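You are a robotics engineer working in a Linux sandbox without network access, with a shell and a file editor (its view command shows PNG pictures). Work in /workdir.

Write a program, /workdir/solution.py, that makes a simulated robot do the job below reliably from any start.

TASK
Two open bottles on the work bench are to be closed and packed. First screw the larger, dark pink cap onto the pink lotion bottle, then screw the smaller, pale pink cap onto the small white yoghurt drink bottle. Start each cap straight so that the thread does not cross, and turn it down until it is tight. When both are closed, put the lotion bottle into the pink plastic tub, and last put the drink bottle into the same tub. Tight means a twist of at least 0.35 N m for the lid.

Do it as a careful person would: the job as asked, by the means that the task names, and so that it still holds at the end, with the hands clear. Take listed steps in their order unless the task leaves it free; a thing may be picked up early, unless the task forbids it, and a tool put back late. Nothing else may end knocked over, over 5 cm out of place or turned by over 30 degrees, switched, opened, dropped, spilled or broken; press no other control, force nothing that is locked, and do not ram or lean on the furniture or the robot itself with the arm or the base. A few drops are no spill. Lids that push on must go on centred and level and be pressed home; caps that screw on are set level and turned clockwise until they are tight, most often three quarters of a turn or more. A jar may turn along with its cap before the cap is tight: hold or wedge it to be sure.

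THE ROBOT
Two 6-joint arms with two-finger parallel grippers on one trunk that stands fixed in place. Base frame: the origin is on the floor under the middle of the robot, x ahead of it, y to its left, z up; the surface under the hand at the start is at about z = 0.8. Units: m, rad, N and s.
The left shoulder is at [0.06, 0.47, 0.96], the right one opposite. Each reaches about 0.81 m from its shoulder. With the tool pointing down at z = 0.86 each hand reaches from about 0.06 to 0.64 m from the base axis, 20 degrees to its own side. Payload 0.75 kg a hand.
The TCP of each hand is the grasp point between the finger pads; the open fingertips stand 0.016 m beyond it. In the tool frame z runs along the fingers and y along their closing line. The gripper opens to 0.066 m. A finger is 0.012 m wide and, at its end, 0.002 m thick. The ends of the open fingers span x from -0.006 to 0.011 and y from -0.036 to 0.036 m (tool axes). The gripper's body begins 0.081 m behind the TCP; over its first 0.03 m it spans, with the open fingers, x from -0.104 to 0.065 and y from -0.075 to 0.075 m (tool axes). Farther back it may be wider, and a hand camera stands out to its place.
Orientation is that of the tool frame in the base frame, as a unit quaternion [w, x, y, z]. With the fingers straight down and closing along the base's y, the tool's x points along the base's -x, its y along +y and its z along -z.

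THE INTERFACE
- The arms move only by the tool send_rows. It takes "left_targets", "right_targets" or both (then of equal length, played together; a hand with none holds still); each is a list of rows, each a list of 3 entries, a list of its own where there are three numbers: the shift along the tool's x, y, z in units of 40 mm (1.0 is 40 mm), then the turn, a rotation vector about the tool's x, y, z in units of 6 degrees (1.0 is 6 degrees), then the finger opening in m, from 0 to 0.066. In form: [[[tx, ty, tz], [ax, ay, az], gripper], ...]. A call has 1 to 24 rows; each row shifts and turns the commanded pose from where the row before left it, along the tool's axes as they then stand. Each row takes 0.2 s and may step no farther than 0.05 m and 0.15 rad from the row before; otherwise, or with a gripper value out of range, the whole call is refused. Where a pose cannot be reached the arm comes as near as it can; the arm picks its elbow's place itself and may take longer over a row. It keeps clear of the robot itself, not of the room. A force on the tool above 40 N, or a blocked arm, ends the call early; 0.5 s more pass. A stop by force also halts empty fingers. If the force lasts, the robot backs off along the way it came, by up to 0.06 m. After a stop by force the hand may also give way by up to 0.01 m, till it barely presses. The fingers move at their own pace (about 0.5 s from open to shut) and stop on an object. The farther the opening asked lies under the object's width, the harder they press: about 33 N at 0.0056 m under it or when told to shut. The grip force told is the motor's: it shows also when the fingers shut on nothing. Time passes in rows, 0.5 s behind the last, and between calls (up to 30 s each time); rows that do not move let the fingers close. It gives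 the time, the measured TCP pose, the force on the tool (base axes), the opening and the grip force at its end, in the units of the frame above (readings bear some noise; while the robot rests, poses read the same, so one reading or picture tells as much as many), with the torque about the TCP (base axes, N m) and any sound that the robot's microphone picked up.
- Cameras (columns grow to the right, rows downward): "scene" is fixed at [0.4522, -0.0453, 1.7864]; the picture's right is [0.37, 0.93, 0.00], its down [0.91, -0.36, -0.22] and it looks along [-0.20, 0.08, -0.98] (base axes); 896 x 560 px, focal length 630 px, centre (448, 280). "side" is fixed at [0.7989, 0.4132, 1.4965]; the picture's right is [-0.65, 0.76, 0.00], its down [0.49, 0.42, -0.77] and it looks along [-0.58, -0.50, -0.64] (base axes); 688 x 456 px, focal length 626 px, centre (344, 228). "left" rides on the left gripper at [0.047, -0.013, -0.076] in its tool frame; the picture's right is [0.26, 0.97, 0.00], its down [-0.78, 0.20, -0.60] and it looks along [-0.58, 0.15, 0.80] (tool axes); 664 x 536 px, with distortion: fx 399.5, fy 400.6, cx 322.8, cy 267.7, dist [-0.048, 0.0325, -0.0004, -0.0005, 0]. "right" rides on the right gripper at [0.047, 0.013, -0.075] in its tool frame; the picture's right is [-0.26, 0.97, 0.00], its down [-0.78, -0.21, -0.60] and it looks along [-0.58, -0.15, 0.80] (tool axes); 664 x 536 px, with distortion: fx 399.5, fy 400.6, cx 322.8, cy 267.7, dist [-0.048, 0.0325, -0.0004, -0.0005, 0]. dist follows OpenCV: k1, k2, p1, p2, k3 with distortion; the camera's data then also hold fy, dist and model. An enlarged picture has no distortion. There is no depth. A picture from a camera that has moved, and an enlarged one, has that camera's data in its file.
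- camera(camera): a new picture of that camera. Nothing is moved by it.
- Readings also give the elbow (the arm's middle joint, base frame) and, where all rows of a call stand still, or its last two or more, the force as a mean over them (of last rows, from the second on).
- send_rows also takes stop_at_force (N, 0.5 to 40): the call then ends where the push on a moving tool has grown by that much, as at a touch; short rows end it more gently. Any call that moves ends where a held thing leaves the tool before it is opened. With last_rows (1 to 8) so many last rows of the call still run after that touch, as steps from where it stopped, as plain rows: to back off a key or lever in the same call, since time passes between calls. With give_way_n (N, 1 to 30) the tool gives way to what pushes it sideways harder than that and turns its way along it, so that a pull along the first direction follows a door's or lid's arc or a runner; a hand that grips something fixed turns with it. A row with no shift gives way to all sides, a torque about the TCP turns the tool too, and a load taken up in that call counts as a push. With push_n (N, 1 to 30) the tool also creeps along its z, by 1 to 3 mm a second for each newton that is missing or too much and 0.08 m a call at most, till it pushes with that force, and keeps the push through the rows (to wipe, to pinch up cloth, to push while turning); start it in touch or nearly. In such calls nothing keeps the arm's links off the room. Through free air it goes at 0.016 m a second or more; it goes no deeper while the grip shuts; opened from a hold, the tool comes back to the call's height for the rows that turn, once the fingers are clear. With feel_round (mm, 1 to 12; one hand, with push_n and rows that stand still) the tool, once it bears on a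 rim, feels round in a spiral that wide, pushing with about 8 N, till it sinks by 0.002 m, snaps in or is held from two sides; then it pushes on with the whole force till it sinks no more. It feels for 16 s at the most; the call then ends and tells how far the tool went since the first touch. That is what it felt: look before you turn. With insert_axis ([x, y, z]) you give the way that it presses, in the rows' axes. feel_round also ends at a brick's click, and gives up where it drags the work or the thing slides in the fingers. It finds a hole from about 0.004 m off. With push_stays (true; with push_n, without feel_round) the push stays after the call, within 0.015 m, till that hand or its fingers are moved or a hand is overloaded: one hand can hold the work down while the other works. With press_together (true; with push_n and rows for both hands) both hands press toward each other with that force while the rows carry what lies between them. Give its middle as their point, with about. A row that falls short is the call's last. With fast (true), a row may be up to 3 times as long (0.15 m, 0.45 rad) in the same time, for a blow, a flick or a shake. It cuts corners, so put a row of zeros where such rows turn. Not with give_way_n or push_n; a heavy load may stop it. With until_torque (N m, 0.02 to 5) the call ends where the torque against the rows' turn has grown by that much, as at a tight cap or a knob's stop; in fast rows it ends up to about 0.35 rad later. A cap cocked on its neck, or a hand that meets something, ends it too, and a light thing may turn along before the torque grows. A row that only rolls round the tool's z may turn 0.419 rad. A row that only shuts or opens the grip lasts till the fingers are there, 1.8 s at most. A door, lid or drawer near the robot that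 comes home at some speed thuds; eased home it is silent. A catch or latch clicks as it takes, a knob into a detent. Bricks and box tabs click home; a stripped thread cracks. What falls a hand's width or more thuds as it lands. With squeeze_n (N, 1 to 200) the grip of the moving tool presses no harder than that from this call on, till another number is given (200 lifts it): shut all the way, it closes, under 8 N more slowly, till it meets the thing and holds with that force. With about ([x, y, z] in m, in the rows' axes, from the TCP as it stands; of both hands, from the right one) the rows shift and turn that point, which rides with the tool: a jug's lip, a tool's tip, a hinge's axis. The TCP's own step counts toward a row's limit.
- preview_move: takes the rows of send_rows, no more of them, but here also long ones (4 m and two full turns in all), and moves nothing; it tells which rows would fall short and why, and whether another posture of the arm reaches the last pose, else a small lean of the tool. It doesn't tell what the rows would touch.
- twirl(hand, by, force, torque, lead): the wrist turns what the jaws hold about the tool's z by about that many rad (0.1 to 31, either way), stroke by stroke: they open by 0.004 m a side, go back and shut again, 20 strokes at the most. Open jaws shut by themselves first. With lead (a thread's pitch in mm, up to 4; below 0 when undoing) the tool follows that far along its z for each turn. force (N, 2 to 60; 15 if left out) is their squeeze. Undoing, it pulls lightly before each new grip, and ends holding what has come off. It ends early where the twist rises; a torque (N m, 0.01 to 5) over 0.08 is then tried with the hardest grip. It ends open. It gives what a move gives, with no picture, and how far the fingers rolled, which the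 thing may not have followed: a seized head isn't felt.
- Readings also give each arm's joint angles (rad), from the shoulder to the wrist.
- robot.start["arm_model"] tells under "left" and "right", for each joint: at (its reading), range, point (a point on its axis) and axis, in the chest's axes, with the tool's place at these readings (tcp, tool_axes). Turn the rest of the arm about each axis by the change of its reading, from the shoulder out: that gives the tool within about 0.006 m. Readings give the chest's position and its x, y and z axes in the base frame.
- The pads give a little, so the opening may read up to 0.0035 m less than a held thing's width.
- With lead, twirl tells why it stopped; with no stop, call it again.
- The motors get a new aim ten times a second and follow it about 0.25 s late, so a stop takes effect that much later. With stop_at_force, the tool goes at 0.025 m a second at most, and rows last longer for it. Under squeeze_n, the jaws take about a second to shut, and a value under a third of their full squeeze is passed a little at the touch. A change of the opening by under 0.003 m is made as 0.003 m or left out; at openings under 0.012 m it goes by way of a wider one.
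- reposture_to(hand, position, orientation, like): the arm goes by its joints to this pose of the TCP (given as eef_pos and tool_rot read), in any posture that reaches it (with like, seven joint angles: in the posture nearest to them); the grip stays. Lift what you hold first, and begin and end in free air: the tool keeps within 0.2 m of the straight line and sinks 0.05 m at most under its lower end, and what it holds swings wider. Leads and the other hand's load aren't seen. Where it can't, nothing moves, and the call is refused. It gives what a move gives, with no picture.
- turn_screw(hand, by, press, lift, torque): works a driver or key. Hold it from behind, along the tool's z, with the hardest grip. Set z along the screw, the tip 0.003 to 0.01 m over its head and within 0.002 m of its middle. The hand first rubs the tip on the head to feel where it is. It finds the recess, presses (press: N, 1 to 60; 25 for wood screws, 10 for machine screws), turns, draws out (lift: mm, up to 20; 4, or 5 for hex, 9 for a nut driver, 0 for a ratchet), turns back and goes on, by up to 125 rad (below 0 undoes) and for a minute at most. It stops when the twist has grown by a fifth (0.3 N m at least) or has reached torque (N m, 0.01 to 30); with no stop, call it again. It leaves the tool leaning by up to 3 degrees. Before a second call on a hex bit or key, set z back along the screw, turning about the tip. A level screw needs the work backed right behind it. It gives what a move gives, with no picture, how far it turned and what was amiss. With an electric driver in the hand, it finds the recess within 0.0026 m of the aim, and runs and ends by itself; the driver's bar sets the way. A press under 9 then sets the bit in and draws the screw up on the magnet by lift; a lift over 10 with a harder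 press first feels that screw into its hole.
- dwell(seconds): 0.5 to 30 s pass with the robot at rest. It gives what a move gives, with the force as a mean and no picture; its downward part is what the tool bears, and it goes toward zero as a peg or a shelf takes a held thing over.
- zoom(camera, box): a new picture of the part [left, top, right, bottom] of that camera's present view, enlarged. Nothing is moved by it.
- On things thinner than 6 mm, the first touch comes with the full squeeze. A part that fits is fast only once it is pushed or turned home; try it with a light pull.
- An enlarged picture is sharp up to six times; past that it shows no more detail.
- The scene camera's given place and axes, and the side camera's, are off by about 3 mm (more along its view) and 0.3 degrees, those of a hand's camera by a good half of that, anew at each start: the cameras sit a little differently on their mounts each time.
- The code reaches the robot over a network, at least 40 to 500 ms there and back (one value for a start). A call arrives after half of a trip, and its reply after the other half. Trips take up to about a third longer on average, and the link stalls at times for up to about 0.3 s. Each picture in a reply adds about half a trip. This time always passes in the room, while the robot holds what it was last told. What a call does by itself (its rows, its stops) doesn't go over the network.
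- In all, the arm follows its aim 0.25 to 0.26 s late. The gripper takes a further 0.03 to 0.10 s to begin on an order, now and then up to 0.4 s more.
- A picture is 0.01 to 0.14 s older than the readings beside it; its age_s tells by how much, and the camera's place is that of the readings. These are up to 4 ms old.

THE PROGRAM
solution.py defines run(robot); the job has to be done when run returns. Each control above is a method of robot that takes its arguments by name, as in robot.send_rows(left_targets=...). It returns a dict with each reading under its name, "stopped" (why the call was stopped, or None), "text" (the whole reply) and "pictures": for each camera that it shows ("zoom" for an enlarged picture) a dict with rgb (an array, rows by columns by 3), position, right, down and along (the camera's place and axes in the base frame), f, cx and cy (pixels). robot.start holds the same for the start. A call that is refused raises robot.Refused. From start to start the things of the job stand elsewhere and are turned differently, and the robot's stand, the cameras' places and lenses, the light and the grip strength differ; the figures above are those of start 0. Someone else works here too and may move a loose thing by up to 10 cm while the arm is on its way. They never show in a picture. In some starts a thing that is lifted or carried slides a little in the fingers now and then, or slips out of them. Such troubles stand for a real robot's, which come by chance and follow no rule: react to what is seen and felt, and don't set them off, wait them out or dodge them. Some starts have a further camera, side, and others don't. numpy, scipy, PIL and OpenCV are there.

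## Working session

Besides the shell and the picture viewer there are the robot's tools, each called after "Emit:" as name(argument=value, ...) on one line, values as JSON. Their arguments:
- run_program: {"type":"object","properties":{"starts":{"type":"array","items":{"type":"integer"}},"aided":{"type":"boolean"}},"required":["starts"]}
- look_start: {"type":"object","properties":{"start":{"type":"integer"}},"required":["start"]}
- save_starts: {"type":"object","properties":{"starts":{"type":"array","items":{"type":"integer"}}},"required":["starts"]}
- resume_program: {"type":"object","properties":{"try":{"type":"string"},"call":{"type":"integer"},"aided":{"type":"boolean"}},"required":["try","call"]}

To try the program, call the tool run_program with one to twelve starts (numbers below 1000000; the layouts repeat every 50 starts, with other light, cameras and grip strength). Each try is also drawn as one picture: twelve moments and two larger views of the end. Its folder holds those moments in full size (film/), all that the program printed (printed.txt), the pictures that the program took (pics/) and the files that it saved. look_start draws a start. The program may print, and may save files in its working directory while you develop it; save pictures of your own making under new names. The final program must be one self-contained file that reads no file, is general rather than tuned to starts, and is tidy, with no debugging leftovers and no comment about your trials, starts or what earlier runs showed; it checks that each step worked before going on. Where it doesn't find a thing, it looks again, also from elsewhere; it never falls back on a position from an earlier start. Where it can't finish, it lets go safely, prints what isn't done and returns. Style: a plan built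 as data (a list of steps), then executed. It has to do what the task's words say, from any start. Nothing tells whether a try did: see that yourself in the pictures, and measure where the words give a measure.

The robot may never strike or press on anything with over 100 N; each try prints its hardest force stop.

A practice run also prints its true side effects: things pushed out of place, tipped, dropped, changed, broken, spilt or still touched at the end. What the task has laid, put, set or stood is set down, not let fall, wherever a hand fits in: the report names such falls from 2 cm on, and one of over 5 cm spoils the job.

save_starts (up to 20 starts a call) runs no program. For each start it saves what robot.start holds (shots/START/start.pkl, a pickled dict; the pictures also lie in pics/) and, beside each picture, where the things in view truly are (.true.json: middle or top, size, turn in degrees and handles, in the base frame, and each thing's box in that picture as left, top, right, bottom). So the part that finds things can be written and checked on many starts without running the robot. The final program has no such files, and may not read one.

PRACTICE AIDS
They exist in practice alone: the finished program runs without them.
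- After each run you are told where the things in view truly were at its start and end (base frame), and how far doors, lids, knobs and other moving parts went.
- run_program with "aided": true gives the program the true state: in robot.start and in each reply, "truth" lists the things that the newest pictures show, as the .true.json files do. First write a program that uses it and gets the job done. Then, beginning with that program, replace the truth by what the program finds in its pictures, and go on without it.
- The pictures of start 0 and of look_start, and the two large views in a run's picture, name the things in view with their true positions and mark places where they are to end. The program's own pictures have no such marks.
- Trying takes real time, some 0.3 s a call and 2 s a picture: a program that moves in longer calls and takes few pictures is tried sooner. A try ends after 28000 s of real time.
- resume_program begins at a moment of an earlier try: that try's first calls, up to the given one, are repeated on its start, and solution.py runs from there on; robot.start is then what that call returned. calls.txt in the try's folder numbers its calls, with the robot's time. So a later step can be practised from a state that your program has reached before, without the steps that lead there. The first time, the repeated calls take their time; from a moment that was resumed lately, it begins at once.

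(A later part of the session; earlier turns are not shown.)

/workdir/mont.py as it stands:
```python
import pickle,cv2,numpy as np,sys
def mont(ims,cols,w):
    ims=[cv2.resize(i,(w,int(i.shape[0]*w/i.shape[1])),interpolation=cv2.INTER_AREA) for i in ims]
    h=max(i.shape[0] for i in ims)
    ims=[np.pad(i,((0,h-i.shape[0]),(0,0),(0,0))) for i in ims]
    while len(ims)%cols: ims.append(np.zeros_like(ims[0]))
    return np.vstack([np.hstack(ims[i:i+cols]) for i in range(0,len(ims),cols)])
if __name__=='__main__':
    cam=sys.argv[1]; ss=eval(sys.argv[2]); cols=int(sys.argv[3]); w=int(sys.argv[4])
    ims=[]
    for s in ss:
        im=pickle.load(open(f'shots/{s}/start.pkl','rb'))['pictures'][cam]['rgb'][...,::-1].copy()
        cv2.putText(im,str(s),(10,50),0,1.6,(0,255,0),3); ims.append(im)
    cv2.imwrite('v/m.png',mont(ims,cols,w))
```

View /workdir/v/m.png

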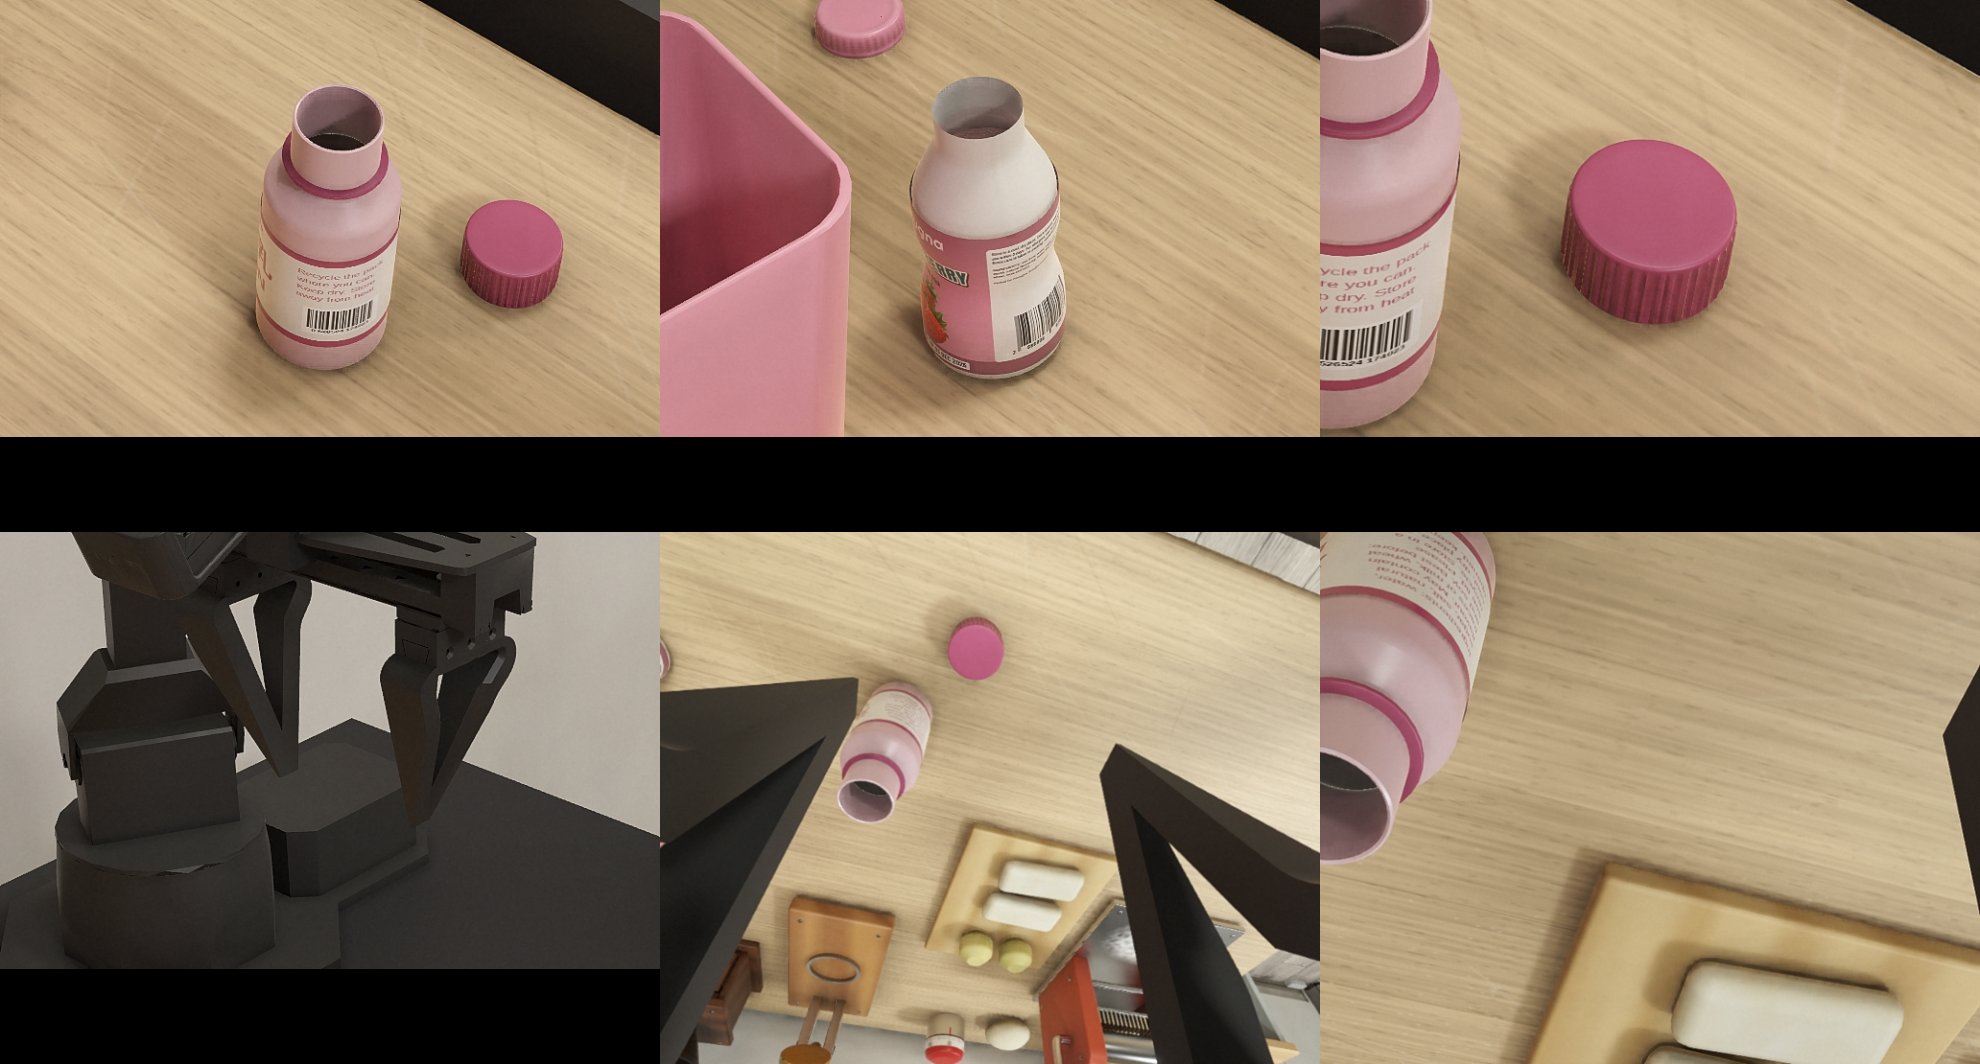

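```bash
cd /workdir; cat > kin.py <<'E'
import numpy as np
from scipy.spatial.transform import Rotation as Rot
SIDE={'left':1.0,'right':-1.0}
UP=np.array([0,0,1.0])
def rot(v): return Rot.from_rotvec(v).as_matrix()
def rotvec(R): return Rot.from_matrix(R).as_rotvec()
def unit(v): v=np.asarray(v,float); return v/np.linalg.norm(v)
def rx(a): c,s=np.cos(a),np.sin(a); return np.array([[1,0,0],[0,c,-s],[0,s,c]])
def ry(a): c,s=np.cos(a),np.sin(a); return np.array([[c,0,s],[0,1,0],[-s,0,c]])
def rz(a): c,s=np.cos(a),np.sin(a); return np.array([[c,-s,0],[s,c,0],[0,0,1]])
def shoulder(h): return np.array([0.06,0.47*SIDE[h],0.96])
UPPER,BEND,FORE,HAND=0.30585,0.19595,0.3,0.1998
LO=np.array([-3.054,-1.815,0.035,-3.054,-1.832,-3.054]); HI=np.array([3.054,1.221,3.106,3.054,2.199,3.054])
def fk(h,q):
    s=-SIDE[h]
    W=rz(s*q[0]); elbow=shoulder(h)+W@ry(q[1]+BEND)@UP*UPPER
    F=W@ry(q[1]+q[2]); wrist=elbow+F@UP*FORE
    R=F@rz(s*q[3])@ry(q[4])@rz(s*q[5])
    return wrist+R@UP*HAND,R,elbow,wrist
def ik(h,p,R,sign=1):
    s=-SIDE[h]
    d=p-R[:,2]*HAND-shoulder(h); L=np.linalg.norm(d)
    if L>UPPER+FORE-1e-4 or L<0.1: return None
    az=np.arctan2(d[1],d[0]); a=np.arctan2(np.hypot(d[0],d[1]),d[2])
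    a1=a-np.arccos((L*L+UPPER**2-FORE**2)/(2*L*UPPER)); a2=a+np.arccos((L*L+FORE**2-UPPER**2)/(2*L*FORE))
    M=(rz(az)@ry(a2)).T@R
    q4=sign*np.arccos(np.clip(M[2,2],-1,1))
    q3=np.arctan2(sign*M[1,2],sign*M[0,2]); q5=np.arctan2(sign*M[2,1],-sign*M[2,0])
    return np.array([s*az,a1-BEND,a2-a1+BEND,s*q3,q4,s*q5])
def tool(az,lean,roll=0.0):
    "lean: 0 = straight down, pi/2 = level, pointing along azimuth az"
    return rz(az)@ry(np.pi-lean)@rz(roll)
E
cat > lib.py <<'E'
import numpy as np, pickle, json, os, sys
from kin import *
np.set_printoptions(precision=4,suppress=True,linewidth=200)
def quat(R): x,y,z,w=Rot.from_matrix(R).as_quat(); return [w,x,y,z]
class Bot:
    def __init__(s,robot):
        s.r=robot; s.last=robot.start if 'left_eef_pos' in robot.start else robot.dwell(seconds=0.5)
        s.grip={h:0.066 if s.last[h+'_grip_force']<2 else 0.0 for h in SIDE}; s.log=[]; s.truth=robot.start.get('truth')
    def take(s,r):
        if 'left_eef_pos' in r: s.last=r
        if r.get('truth'): s.truth=r['truth']
        if r.get('stopped'): print('STOP',r['stopped'])
        return r
    def pose(s,h):
        q=s.last[h+'_tool_rot']; return np.array(s.last[h+'_eef_pos']), Rot.from_quat([q[1],q[2],q[3],q[0]]).as_matrix()
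    def q(s,h): return np.array(s.last[h+'_joint angles'])[[0,1,3,4,5,6]]
    def send(s,h,rows,**k):
        for i in range(0,len(rows),24):
            r=s.take(s.r.send_rows(**{h+'_targets':rows[i:i+24]},**k))
            if r['stopped']: break
        return r
    def follow(s,h,poses,p0=None,**k):
        p,R=p0 or s.pose(h); rows=[]
        for p1,R1 in poses:
            rows.append([(R.T@(p1-p)/0.04).tolist(),(np.degrees(rotvec(R.T@R1))/6).tolist(),s.grip[h]]); p,R=p1,R1
        return s.send(h,rows,**k)
    def line(s,h,p1,R1=None,step=0.025,turn=0.1,**k):
        p,R=s.pose(h); p1=np.array(p1,float); R1=R if R1 is None else R1; w=rotvec(R.T@R1)
        n=max(1,int(np.ceil(max(np.linalg.norm(p1-p)/step,np.linalg.norm(w)/turn))))
        return s.follow(h,[(p+(p1-p)*i/n,R@rot(w*i/n)) for i in range(1,n+1)],**k)
    def goto(s,h,p1,R1,n=2,**k):
        for i in range(n): r=s.line(h,p1,R1,**k)
        return r
    def joints(s,h,q1,step=0.07):
        q0=s.q(h); n=int(np.ceil(np.abs(q1-q0)@[1,1,1,0.5,0.7,0.7]/step))+1
        P=[fk(h,q0+(q1-q0)*i/n)[:2] for i in range(n+1)]
        return s.follow(h,P[1:],p0=P[0])
    def setgrip(s,h,w,n=1,**k):
        s.grip[h]=w; return s.send(h,[[[0,0,0],[0,0,0],w]]*n,**k)
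    def rec(s,r,name,tag):
        pic=r['pictures'][name]; s.take(r)
        s.log.append(dict(tag=tag,pic=pic,truth=r.get('truth'),read={k:v for k,v in s.last.items() if k not in('pictures','truth','text','arm_model')}))
        return pic
    def cam(s,c,tag=''): return s.rec(s.r.camera(camera=c),c,tag+':'+c)
    def zoom(s,c,P,half,tag=''):
        pic=s.fixed[c]; d=np.array(P)-pic['position']; z=d@pic['along']
        u=pic['cx']+pic['f']*(d@pic['right'])/z; v=pic['cy']+pic['f']*(d@pic['down'])/z; k=pic['f']*half/z
        H,W=pic['rgb'].shape[:2]
        b=[int(max(0,u-k)),int(max(0,v-k)),int(min(W,u+k)),int(min(H,v+k))]
        if b[2]-b[0]<8 or b[3]-b[1]<8: return None
        return s.rec(s.r.zoom(camera=c,box=b),'zoom',tag+':'+c)
    def save(s): pickle.dump(s.log,open('log.pkl','wb'))
    def thing(s,name,h=None):
        for t in s.truth:
            if t['name']==name and 'centre' in t and (h is None or abs(t['size'][2]-h)<0.004): return t
E
python3 - <<'E'
from kin import *
q=np.array([1.04161, 0.21677, 1.02276, 0.0007, 1.91567, 1.04022]); p,R,e,w=fk('left',q); print(p,R.T,e,w, ik('left',p,R))
q=np.array([1.04249, 0.2131, 1.02608, 0.00052, 1.91323, 1.04004]); p,R,e,w=fk('right',q); print(p,R.T,e,w, ik('right',p,R))
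E
cat > solution.py <<'E'
import sys; sys.path.insert(0,'/workdir')
from lib import *
def run(robot):
    b=Bot(robot); b.fixed=robot.start['pictures']
    for n,h,k in (('lotion bottle',None,0.065),('yoghurt drink',None,0.06),('lid',0.02,0.03),('lid',0.01,0.03),('pink strainer tub',None,0.12)):
        for c in ('side','scene'): b.zoom(c,b.thing(n,h)['centre'],k,n)
    b.joints('right',np.array([0,-0.3,1.4,0,1.6,0]))
    P=np.array([0.36,0.0,1.10]); az=np.arctan2(-0.47,0.30)
    for roll in (0,np.pi/2,np.pi*0.95):
        R=tool(az,np.pi/2,roll)
        q=ik('left',P,R,-1); print(q)
        b.joints('left',q); print(b.q('left'),b.pose('left')[0])
        b.goto('left',P,R); print(b.q('left'),b.pose('left')[0])
        for c in ('side','scene'): b.zoom(c,P-R[:,2]*0.1,0.15,'grip')
    b.save()
E
```

```text
[0.26366039 0.1214974  1.13795953] [[-0.99997095  0.00157962  0.00745642]
 [ 0.00166457  0.99993362  0.01140116]
 [-0.00743791  0.01141324 -0.9999072 ]] [0.12193126 0.36410284 1.24016876] [0.26514648 0.11921703 1.33774099] [1.04161e+00 2.16770e-01 1.02276e+00 7.00000e-04 1.91567e+00 1.04022e+00]
[ 0.26312782 -0.12177217  1.13850033] [[-0.99997923 -0.00259512  0.00589949]
 [-0.00264863  0.99995527 -0.00908005]
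 [-0.00587566 -0.00909549 -0.99994137]] [ 0.12131933 -0.36493713  1.2406171 ] [ 0.26430178 -0.11995489  1.33828861] [1.04249e+00 2.13100e-01 1.02608e+00 5.20000e-04 1.91323e+00 1.04004e+00]
```

Emit:
run_program(starts=[16], aided=true)

```text
start 16: the program ran to its end; ended at 39 s after 28 calls; force stops 0; side effects: none; picture: runs/005_start16/film.png
truly, at the start (base frame, m): lotion bottle middle [0.347, 0.129, 0.858], turned 135.0 degrees; yoghurt drink middle [0.274, -0.038, 0.851], turned -98.0 degrees; pink strainer tub top [0.545, -0.087, 0.804], turned 97.0 degrees; lid middle [0.3, 0.23, 0.81], turned -90.0 degrees; lid middle [0.3, -0.15, 0.805], turned -90.0 degrees; pink strainer tub middle [0.545, -0.087, 0.876], turned 97.0 degrees; stiff noodle dough bar middle [0.5, 0.36, 0.821], turned -86.0 degrees; stiff noodle dough bar middle [0.555, 0.36, 0.821], turned -91.0 degrees; cake press lever middle [0.726, 0.17, 0.977], turned to -0.0 degrees (shut 0.0, open 44.0)
truly, at the end (base frame, m): lotion bottle middle [0.347, 0.129, 0.858], turned 135.0 degrees; yoghurt drink middle [0.274, -0.038, 0.851], turned -98.0 degrees; pink strainer tub top [0.545, -0.087, 0.804], turned 97.0 degrees; pink strainer tub middle [0.545, -0.087, 0.876], turned 97.0 degrees; lid middle [0.3, -0.15, 0.805], turned -90.0 degrees; lid middle [0.3, 0.23, 0.81], turned -90.0 degrees; takeaway cup middle [0.53, -0.44, 0.848], turned -90.0 degrees; cup sealer power switch middle [0.627, -0.155, 0.817], turned to -10.0 degrees (shut -10.0, open 10.0); cup sealer lever middle [0.725, -0.2, 1.033], turned to -0.0 degrees (shut 0.0, open 44.0); cake press lever middle [0.726, 0.17, 0.977], turned to -0.0 degrees (shut 0.0, open 44.0); sauce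 dish middle [0.32, -0.6, 0.812], turned -90.0 degrees; takeaway cup middle [0.62, -0.39, 0.848], turned -90.0 degrees; kitchen scale tare button middle [0.484, -0.655, 0.819], slid to -0.0 (shut 0.0, open 0.002)
truly, parts that move: cake press lever turns from 0 (shut) to 44 (open) degrees: -0 at the start, -0 to -0 on the way, -0 at the end; cup sealer lever turns from 0 (shut) to 44 (open) degrees: -0 at the start, -0 to -0 on the way, -0 at the end; kitchen scale tare button slides from 0 (shut) to 2 (open) mm: -0 at the start, -0 to -0 on the way, -0 at the end; cup sealer power switch turns from -10 (shut) to 10 (open) degrees: -10 at the start, -10 to -10 on the way, -10 at the end
[ 1.0027  0.1297  1.9638 -0.     -0.5227  0.    ]
[ 1.     0.14   1.957  0.009 -0.511 -0.009] [ 0.3631 -0.001   1.0958]
[ 1.004  0.131  1.965 -0.019 -0.522  0.017] [ 0.3583 -0.0011  1.0993]
[ 1.0027  0.1297  1.9638 -0.     -0.5227 -1.5708]
[ 1.004  0.129  1.967  0.014 -0.524 -1.58 ] [0.3599 0.0011 1.0991]
[ 1.004  0.127  1.967 -0.005 -0.529 -1.574] [0.3584 0.     1.1009]
[ 1.0027  0.1297  1.9638 -0.     -0.5227 -2.9845]
[ 1.     0.127  1.962 -0.003 -0.52  -2.976] [0.361  0.0008 1.1018]
[ 1.     0.127  1.96  -0.007 -0.527 -2.979] [0.3605 0.0003 1.1039]
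```

```bash
cd /workdir; cat > show.py <<'E'
import pickle,sys,cv2,glob,numpy as np
from mont import mont
run=sorted(glob.glob(f'runs/{sys.argv[1]}*'))[0]
log=pickle.load(open(run+'/log.pkl','rb'))
idx=eval(sys.argv[2]) if len(sys.argv)>2 else range(len(log))
ims=[]
for i in idx:
    if i>=len(log): break
    im=log[i]['pic']['rgb'][...,::-1].copy(); cv2.putText(im,f"{i} {log[i]['tag']}",(5,25),0,0.8,(0,255,0),2); ims.append(im)
cv2.imwrite('v/m.png',mont(ims,int(sys.argv[3]) if len(sys.argv)>3 else 3,int(sys.argv[4]) if len(sys.argv)>4 else 660))
E
python3 show.py 005 "range(10,16)" 2 900; cp v/m.png v/m1.png; python3 show.py 005 "[0,2,4,6,8,9]" 3 660
```

```text
(no output)
```

View /workdir/v/m1.png

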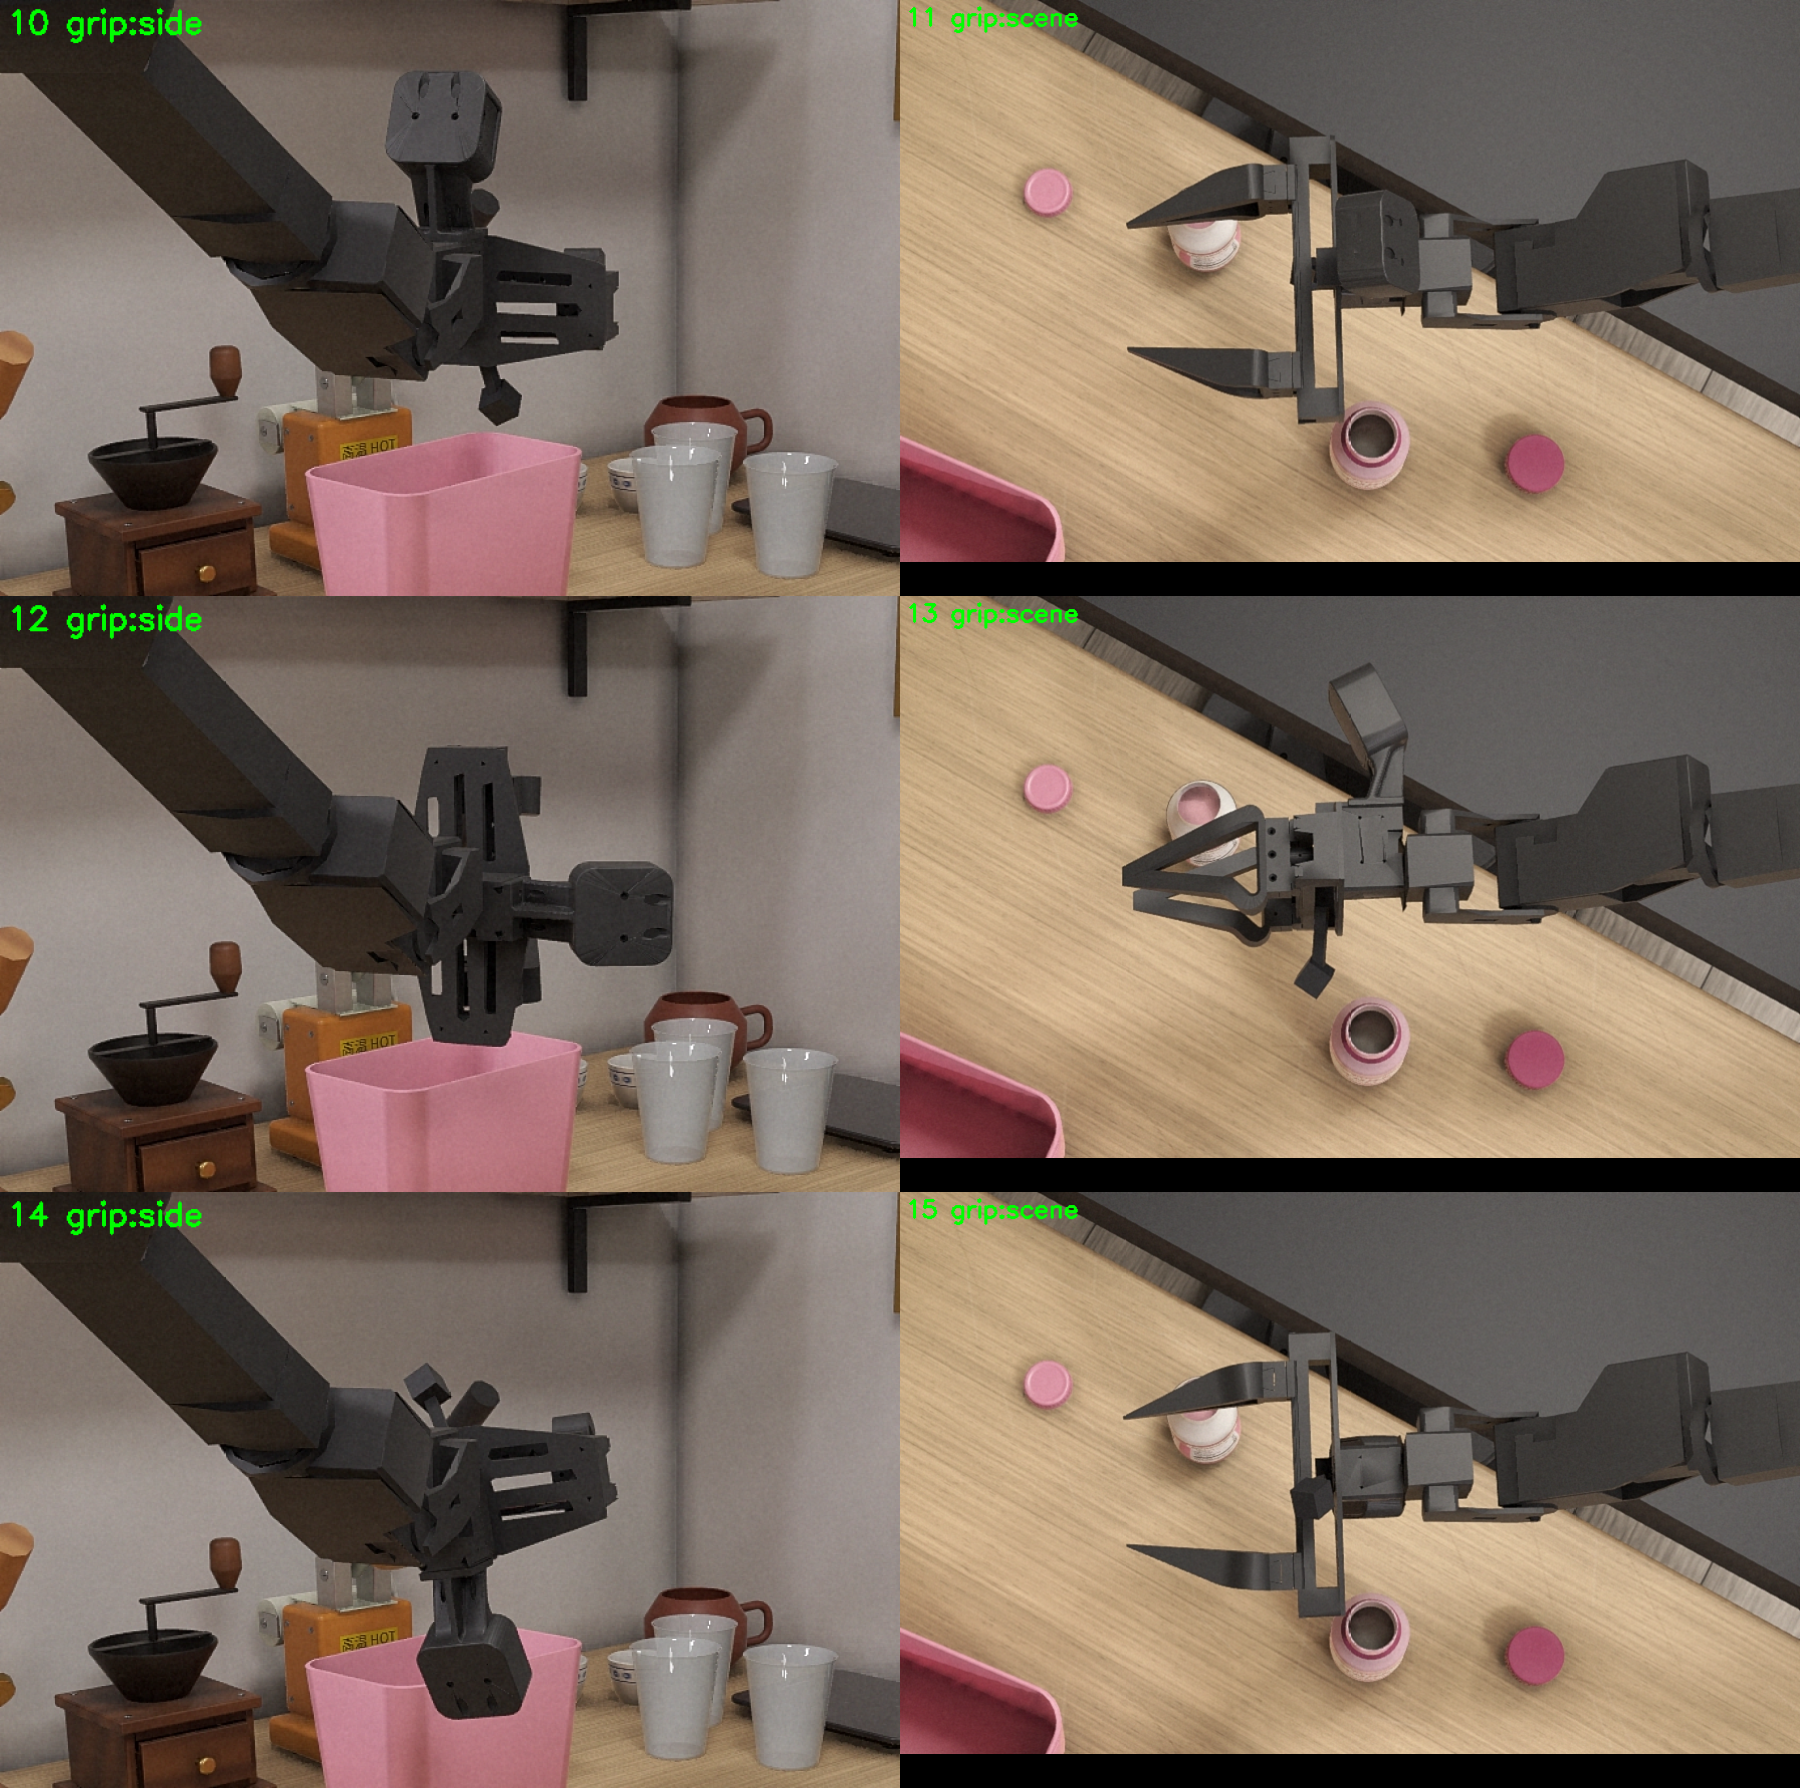

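View /workdir/v/m.png

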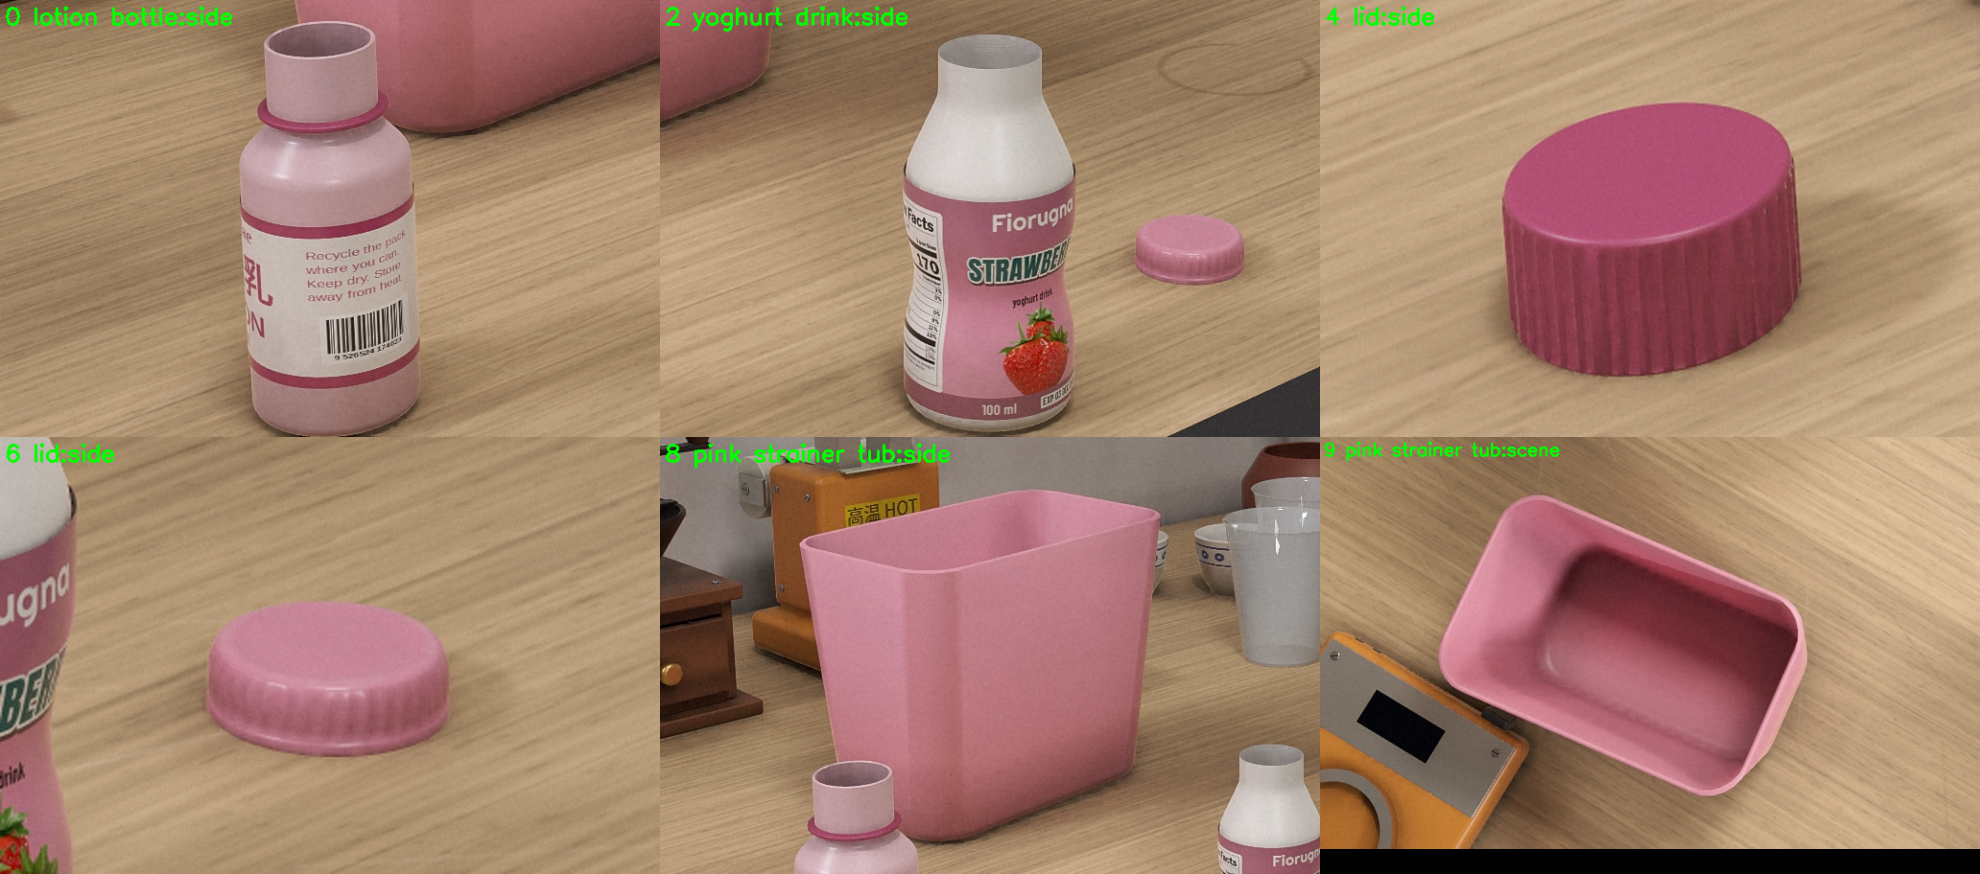

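```bash
cd /workdir; cat > rect.py <<'E'
import pickle,cv2,numpy as np
from kin import *
from mont import mont
def proj(pic,P):
    d=P-pic['position']; z=d@pic['along']
    return np.stack([pic['cx']+pic['f']*(d@pic['right'])/z, pic['cy']+pic['f']*(d@pic['down'])/z],-1)
def rect(pic,O,a,b,ar,br,res,grid=0.01):
    A,B=np.meshgrid(np.arange(ar[0],ar[1],res),np.arange(br[1],br[0],-res))
    uv=proj(pic,O+A[...,None]*a+B[...,None]*b).astype(np.float32)-0.5
    im=cv2.remap(pic['rgb'][...,::-1].copy(),uv[...,0],uv[...,1],cv2.INTER_CUBIC)
    im=(255*(im/255.)**0.7).astype(np.uint8); o=im.copy()
    for x in np.arange(np.ceil(ar[0]/grid)*grid,ar[1],grid):
        u=int(round((x-ar[0])/res)); cv2.line(o,(u,0),(u,9999),(255,255,0),1); cv2.putText(im,'%d'%round(x*1000),(u-10,12),0,0.38,(255,0,0),1)
    for y in np.arange(np.ceil(br[0]/grid)*grid,br[1],grid):
        v=int(round((br[1]-y)/res)); cv2.line(o,(0,v),(9999,v),(255,255,0),1); cv2.putText(im,'%d'%round(y*1000),(0,v+4),0,0.38,(255,0,0),1)
    return cv2.addWeighted(im,0.7,o,0.3,0)
if __name__=='__main__':
    log=pickle.load(open('runs/005_start16/log.pkl','rb'))
    def pose(r,h):
        q=r[h+'_tool_rot']; return np.array(r[h+'_eef_pos']), Rot.from_quat([q[1],q[2],q[3],q[0]]).as_matrix()
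    p,R=pose(log[13]['read'],'left'); a=rect(log[13]['pic'],p,R[:,2],R[:,0],(-0.24,0.04),(-0.12,0.09),0.0003)
    p,R=pose(log[15]['read'],'left'); b=rect(log[15]['pic'],p,R[:,2],R[:,1],(-0.24,0.04),(-0.105,0.105),0.0003)
    cv2.imwrite('v/m1.png',np.hstack([a[:700],b[:700]]))
    ims=[]
    for i,c in ((0,[0.347,0.129,0.8]),(2,[0.274,-0.038,0.8]),(4,[0.3,0.23,0.8]),(6,[0.3,-0.15,0.8])):
        pic=log[i]['pic']; c=np.array(c); d=c-pic['position']; a=unit(np.cross(d,UP)); print(np.degrees(np.arctan2(d[2]+0.05,np.hypot(d[0],d[1]))))
        ims.append(rect(pic,c,a,UP,(-0.035,0.035),(-0.02,0.13),0.00015,0.005))
    cv2.imwrite('v/m.png',np.hstack(ims))
E
python3 rect.py
```

```text
-23.67961026315026
-22.4848430876359
-26.370062889588482
-20.30215450967628
```

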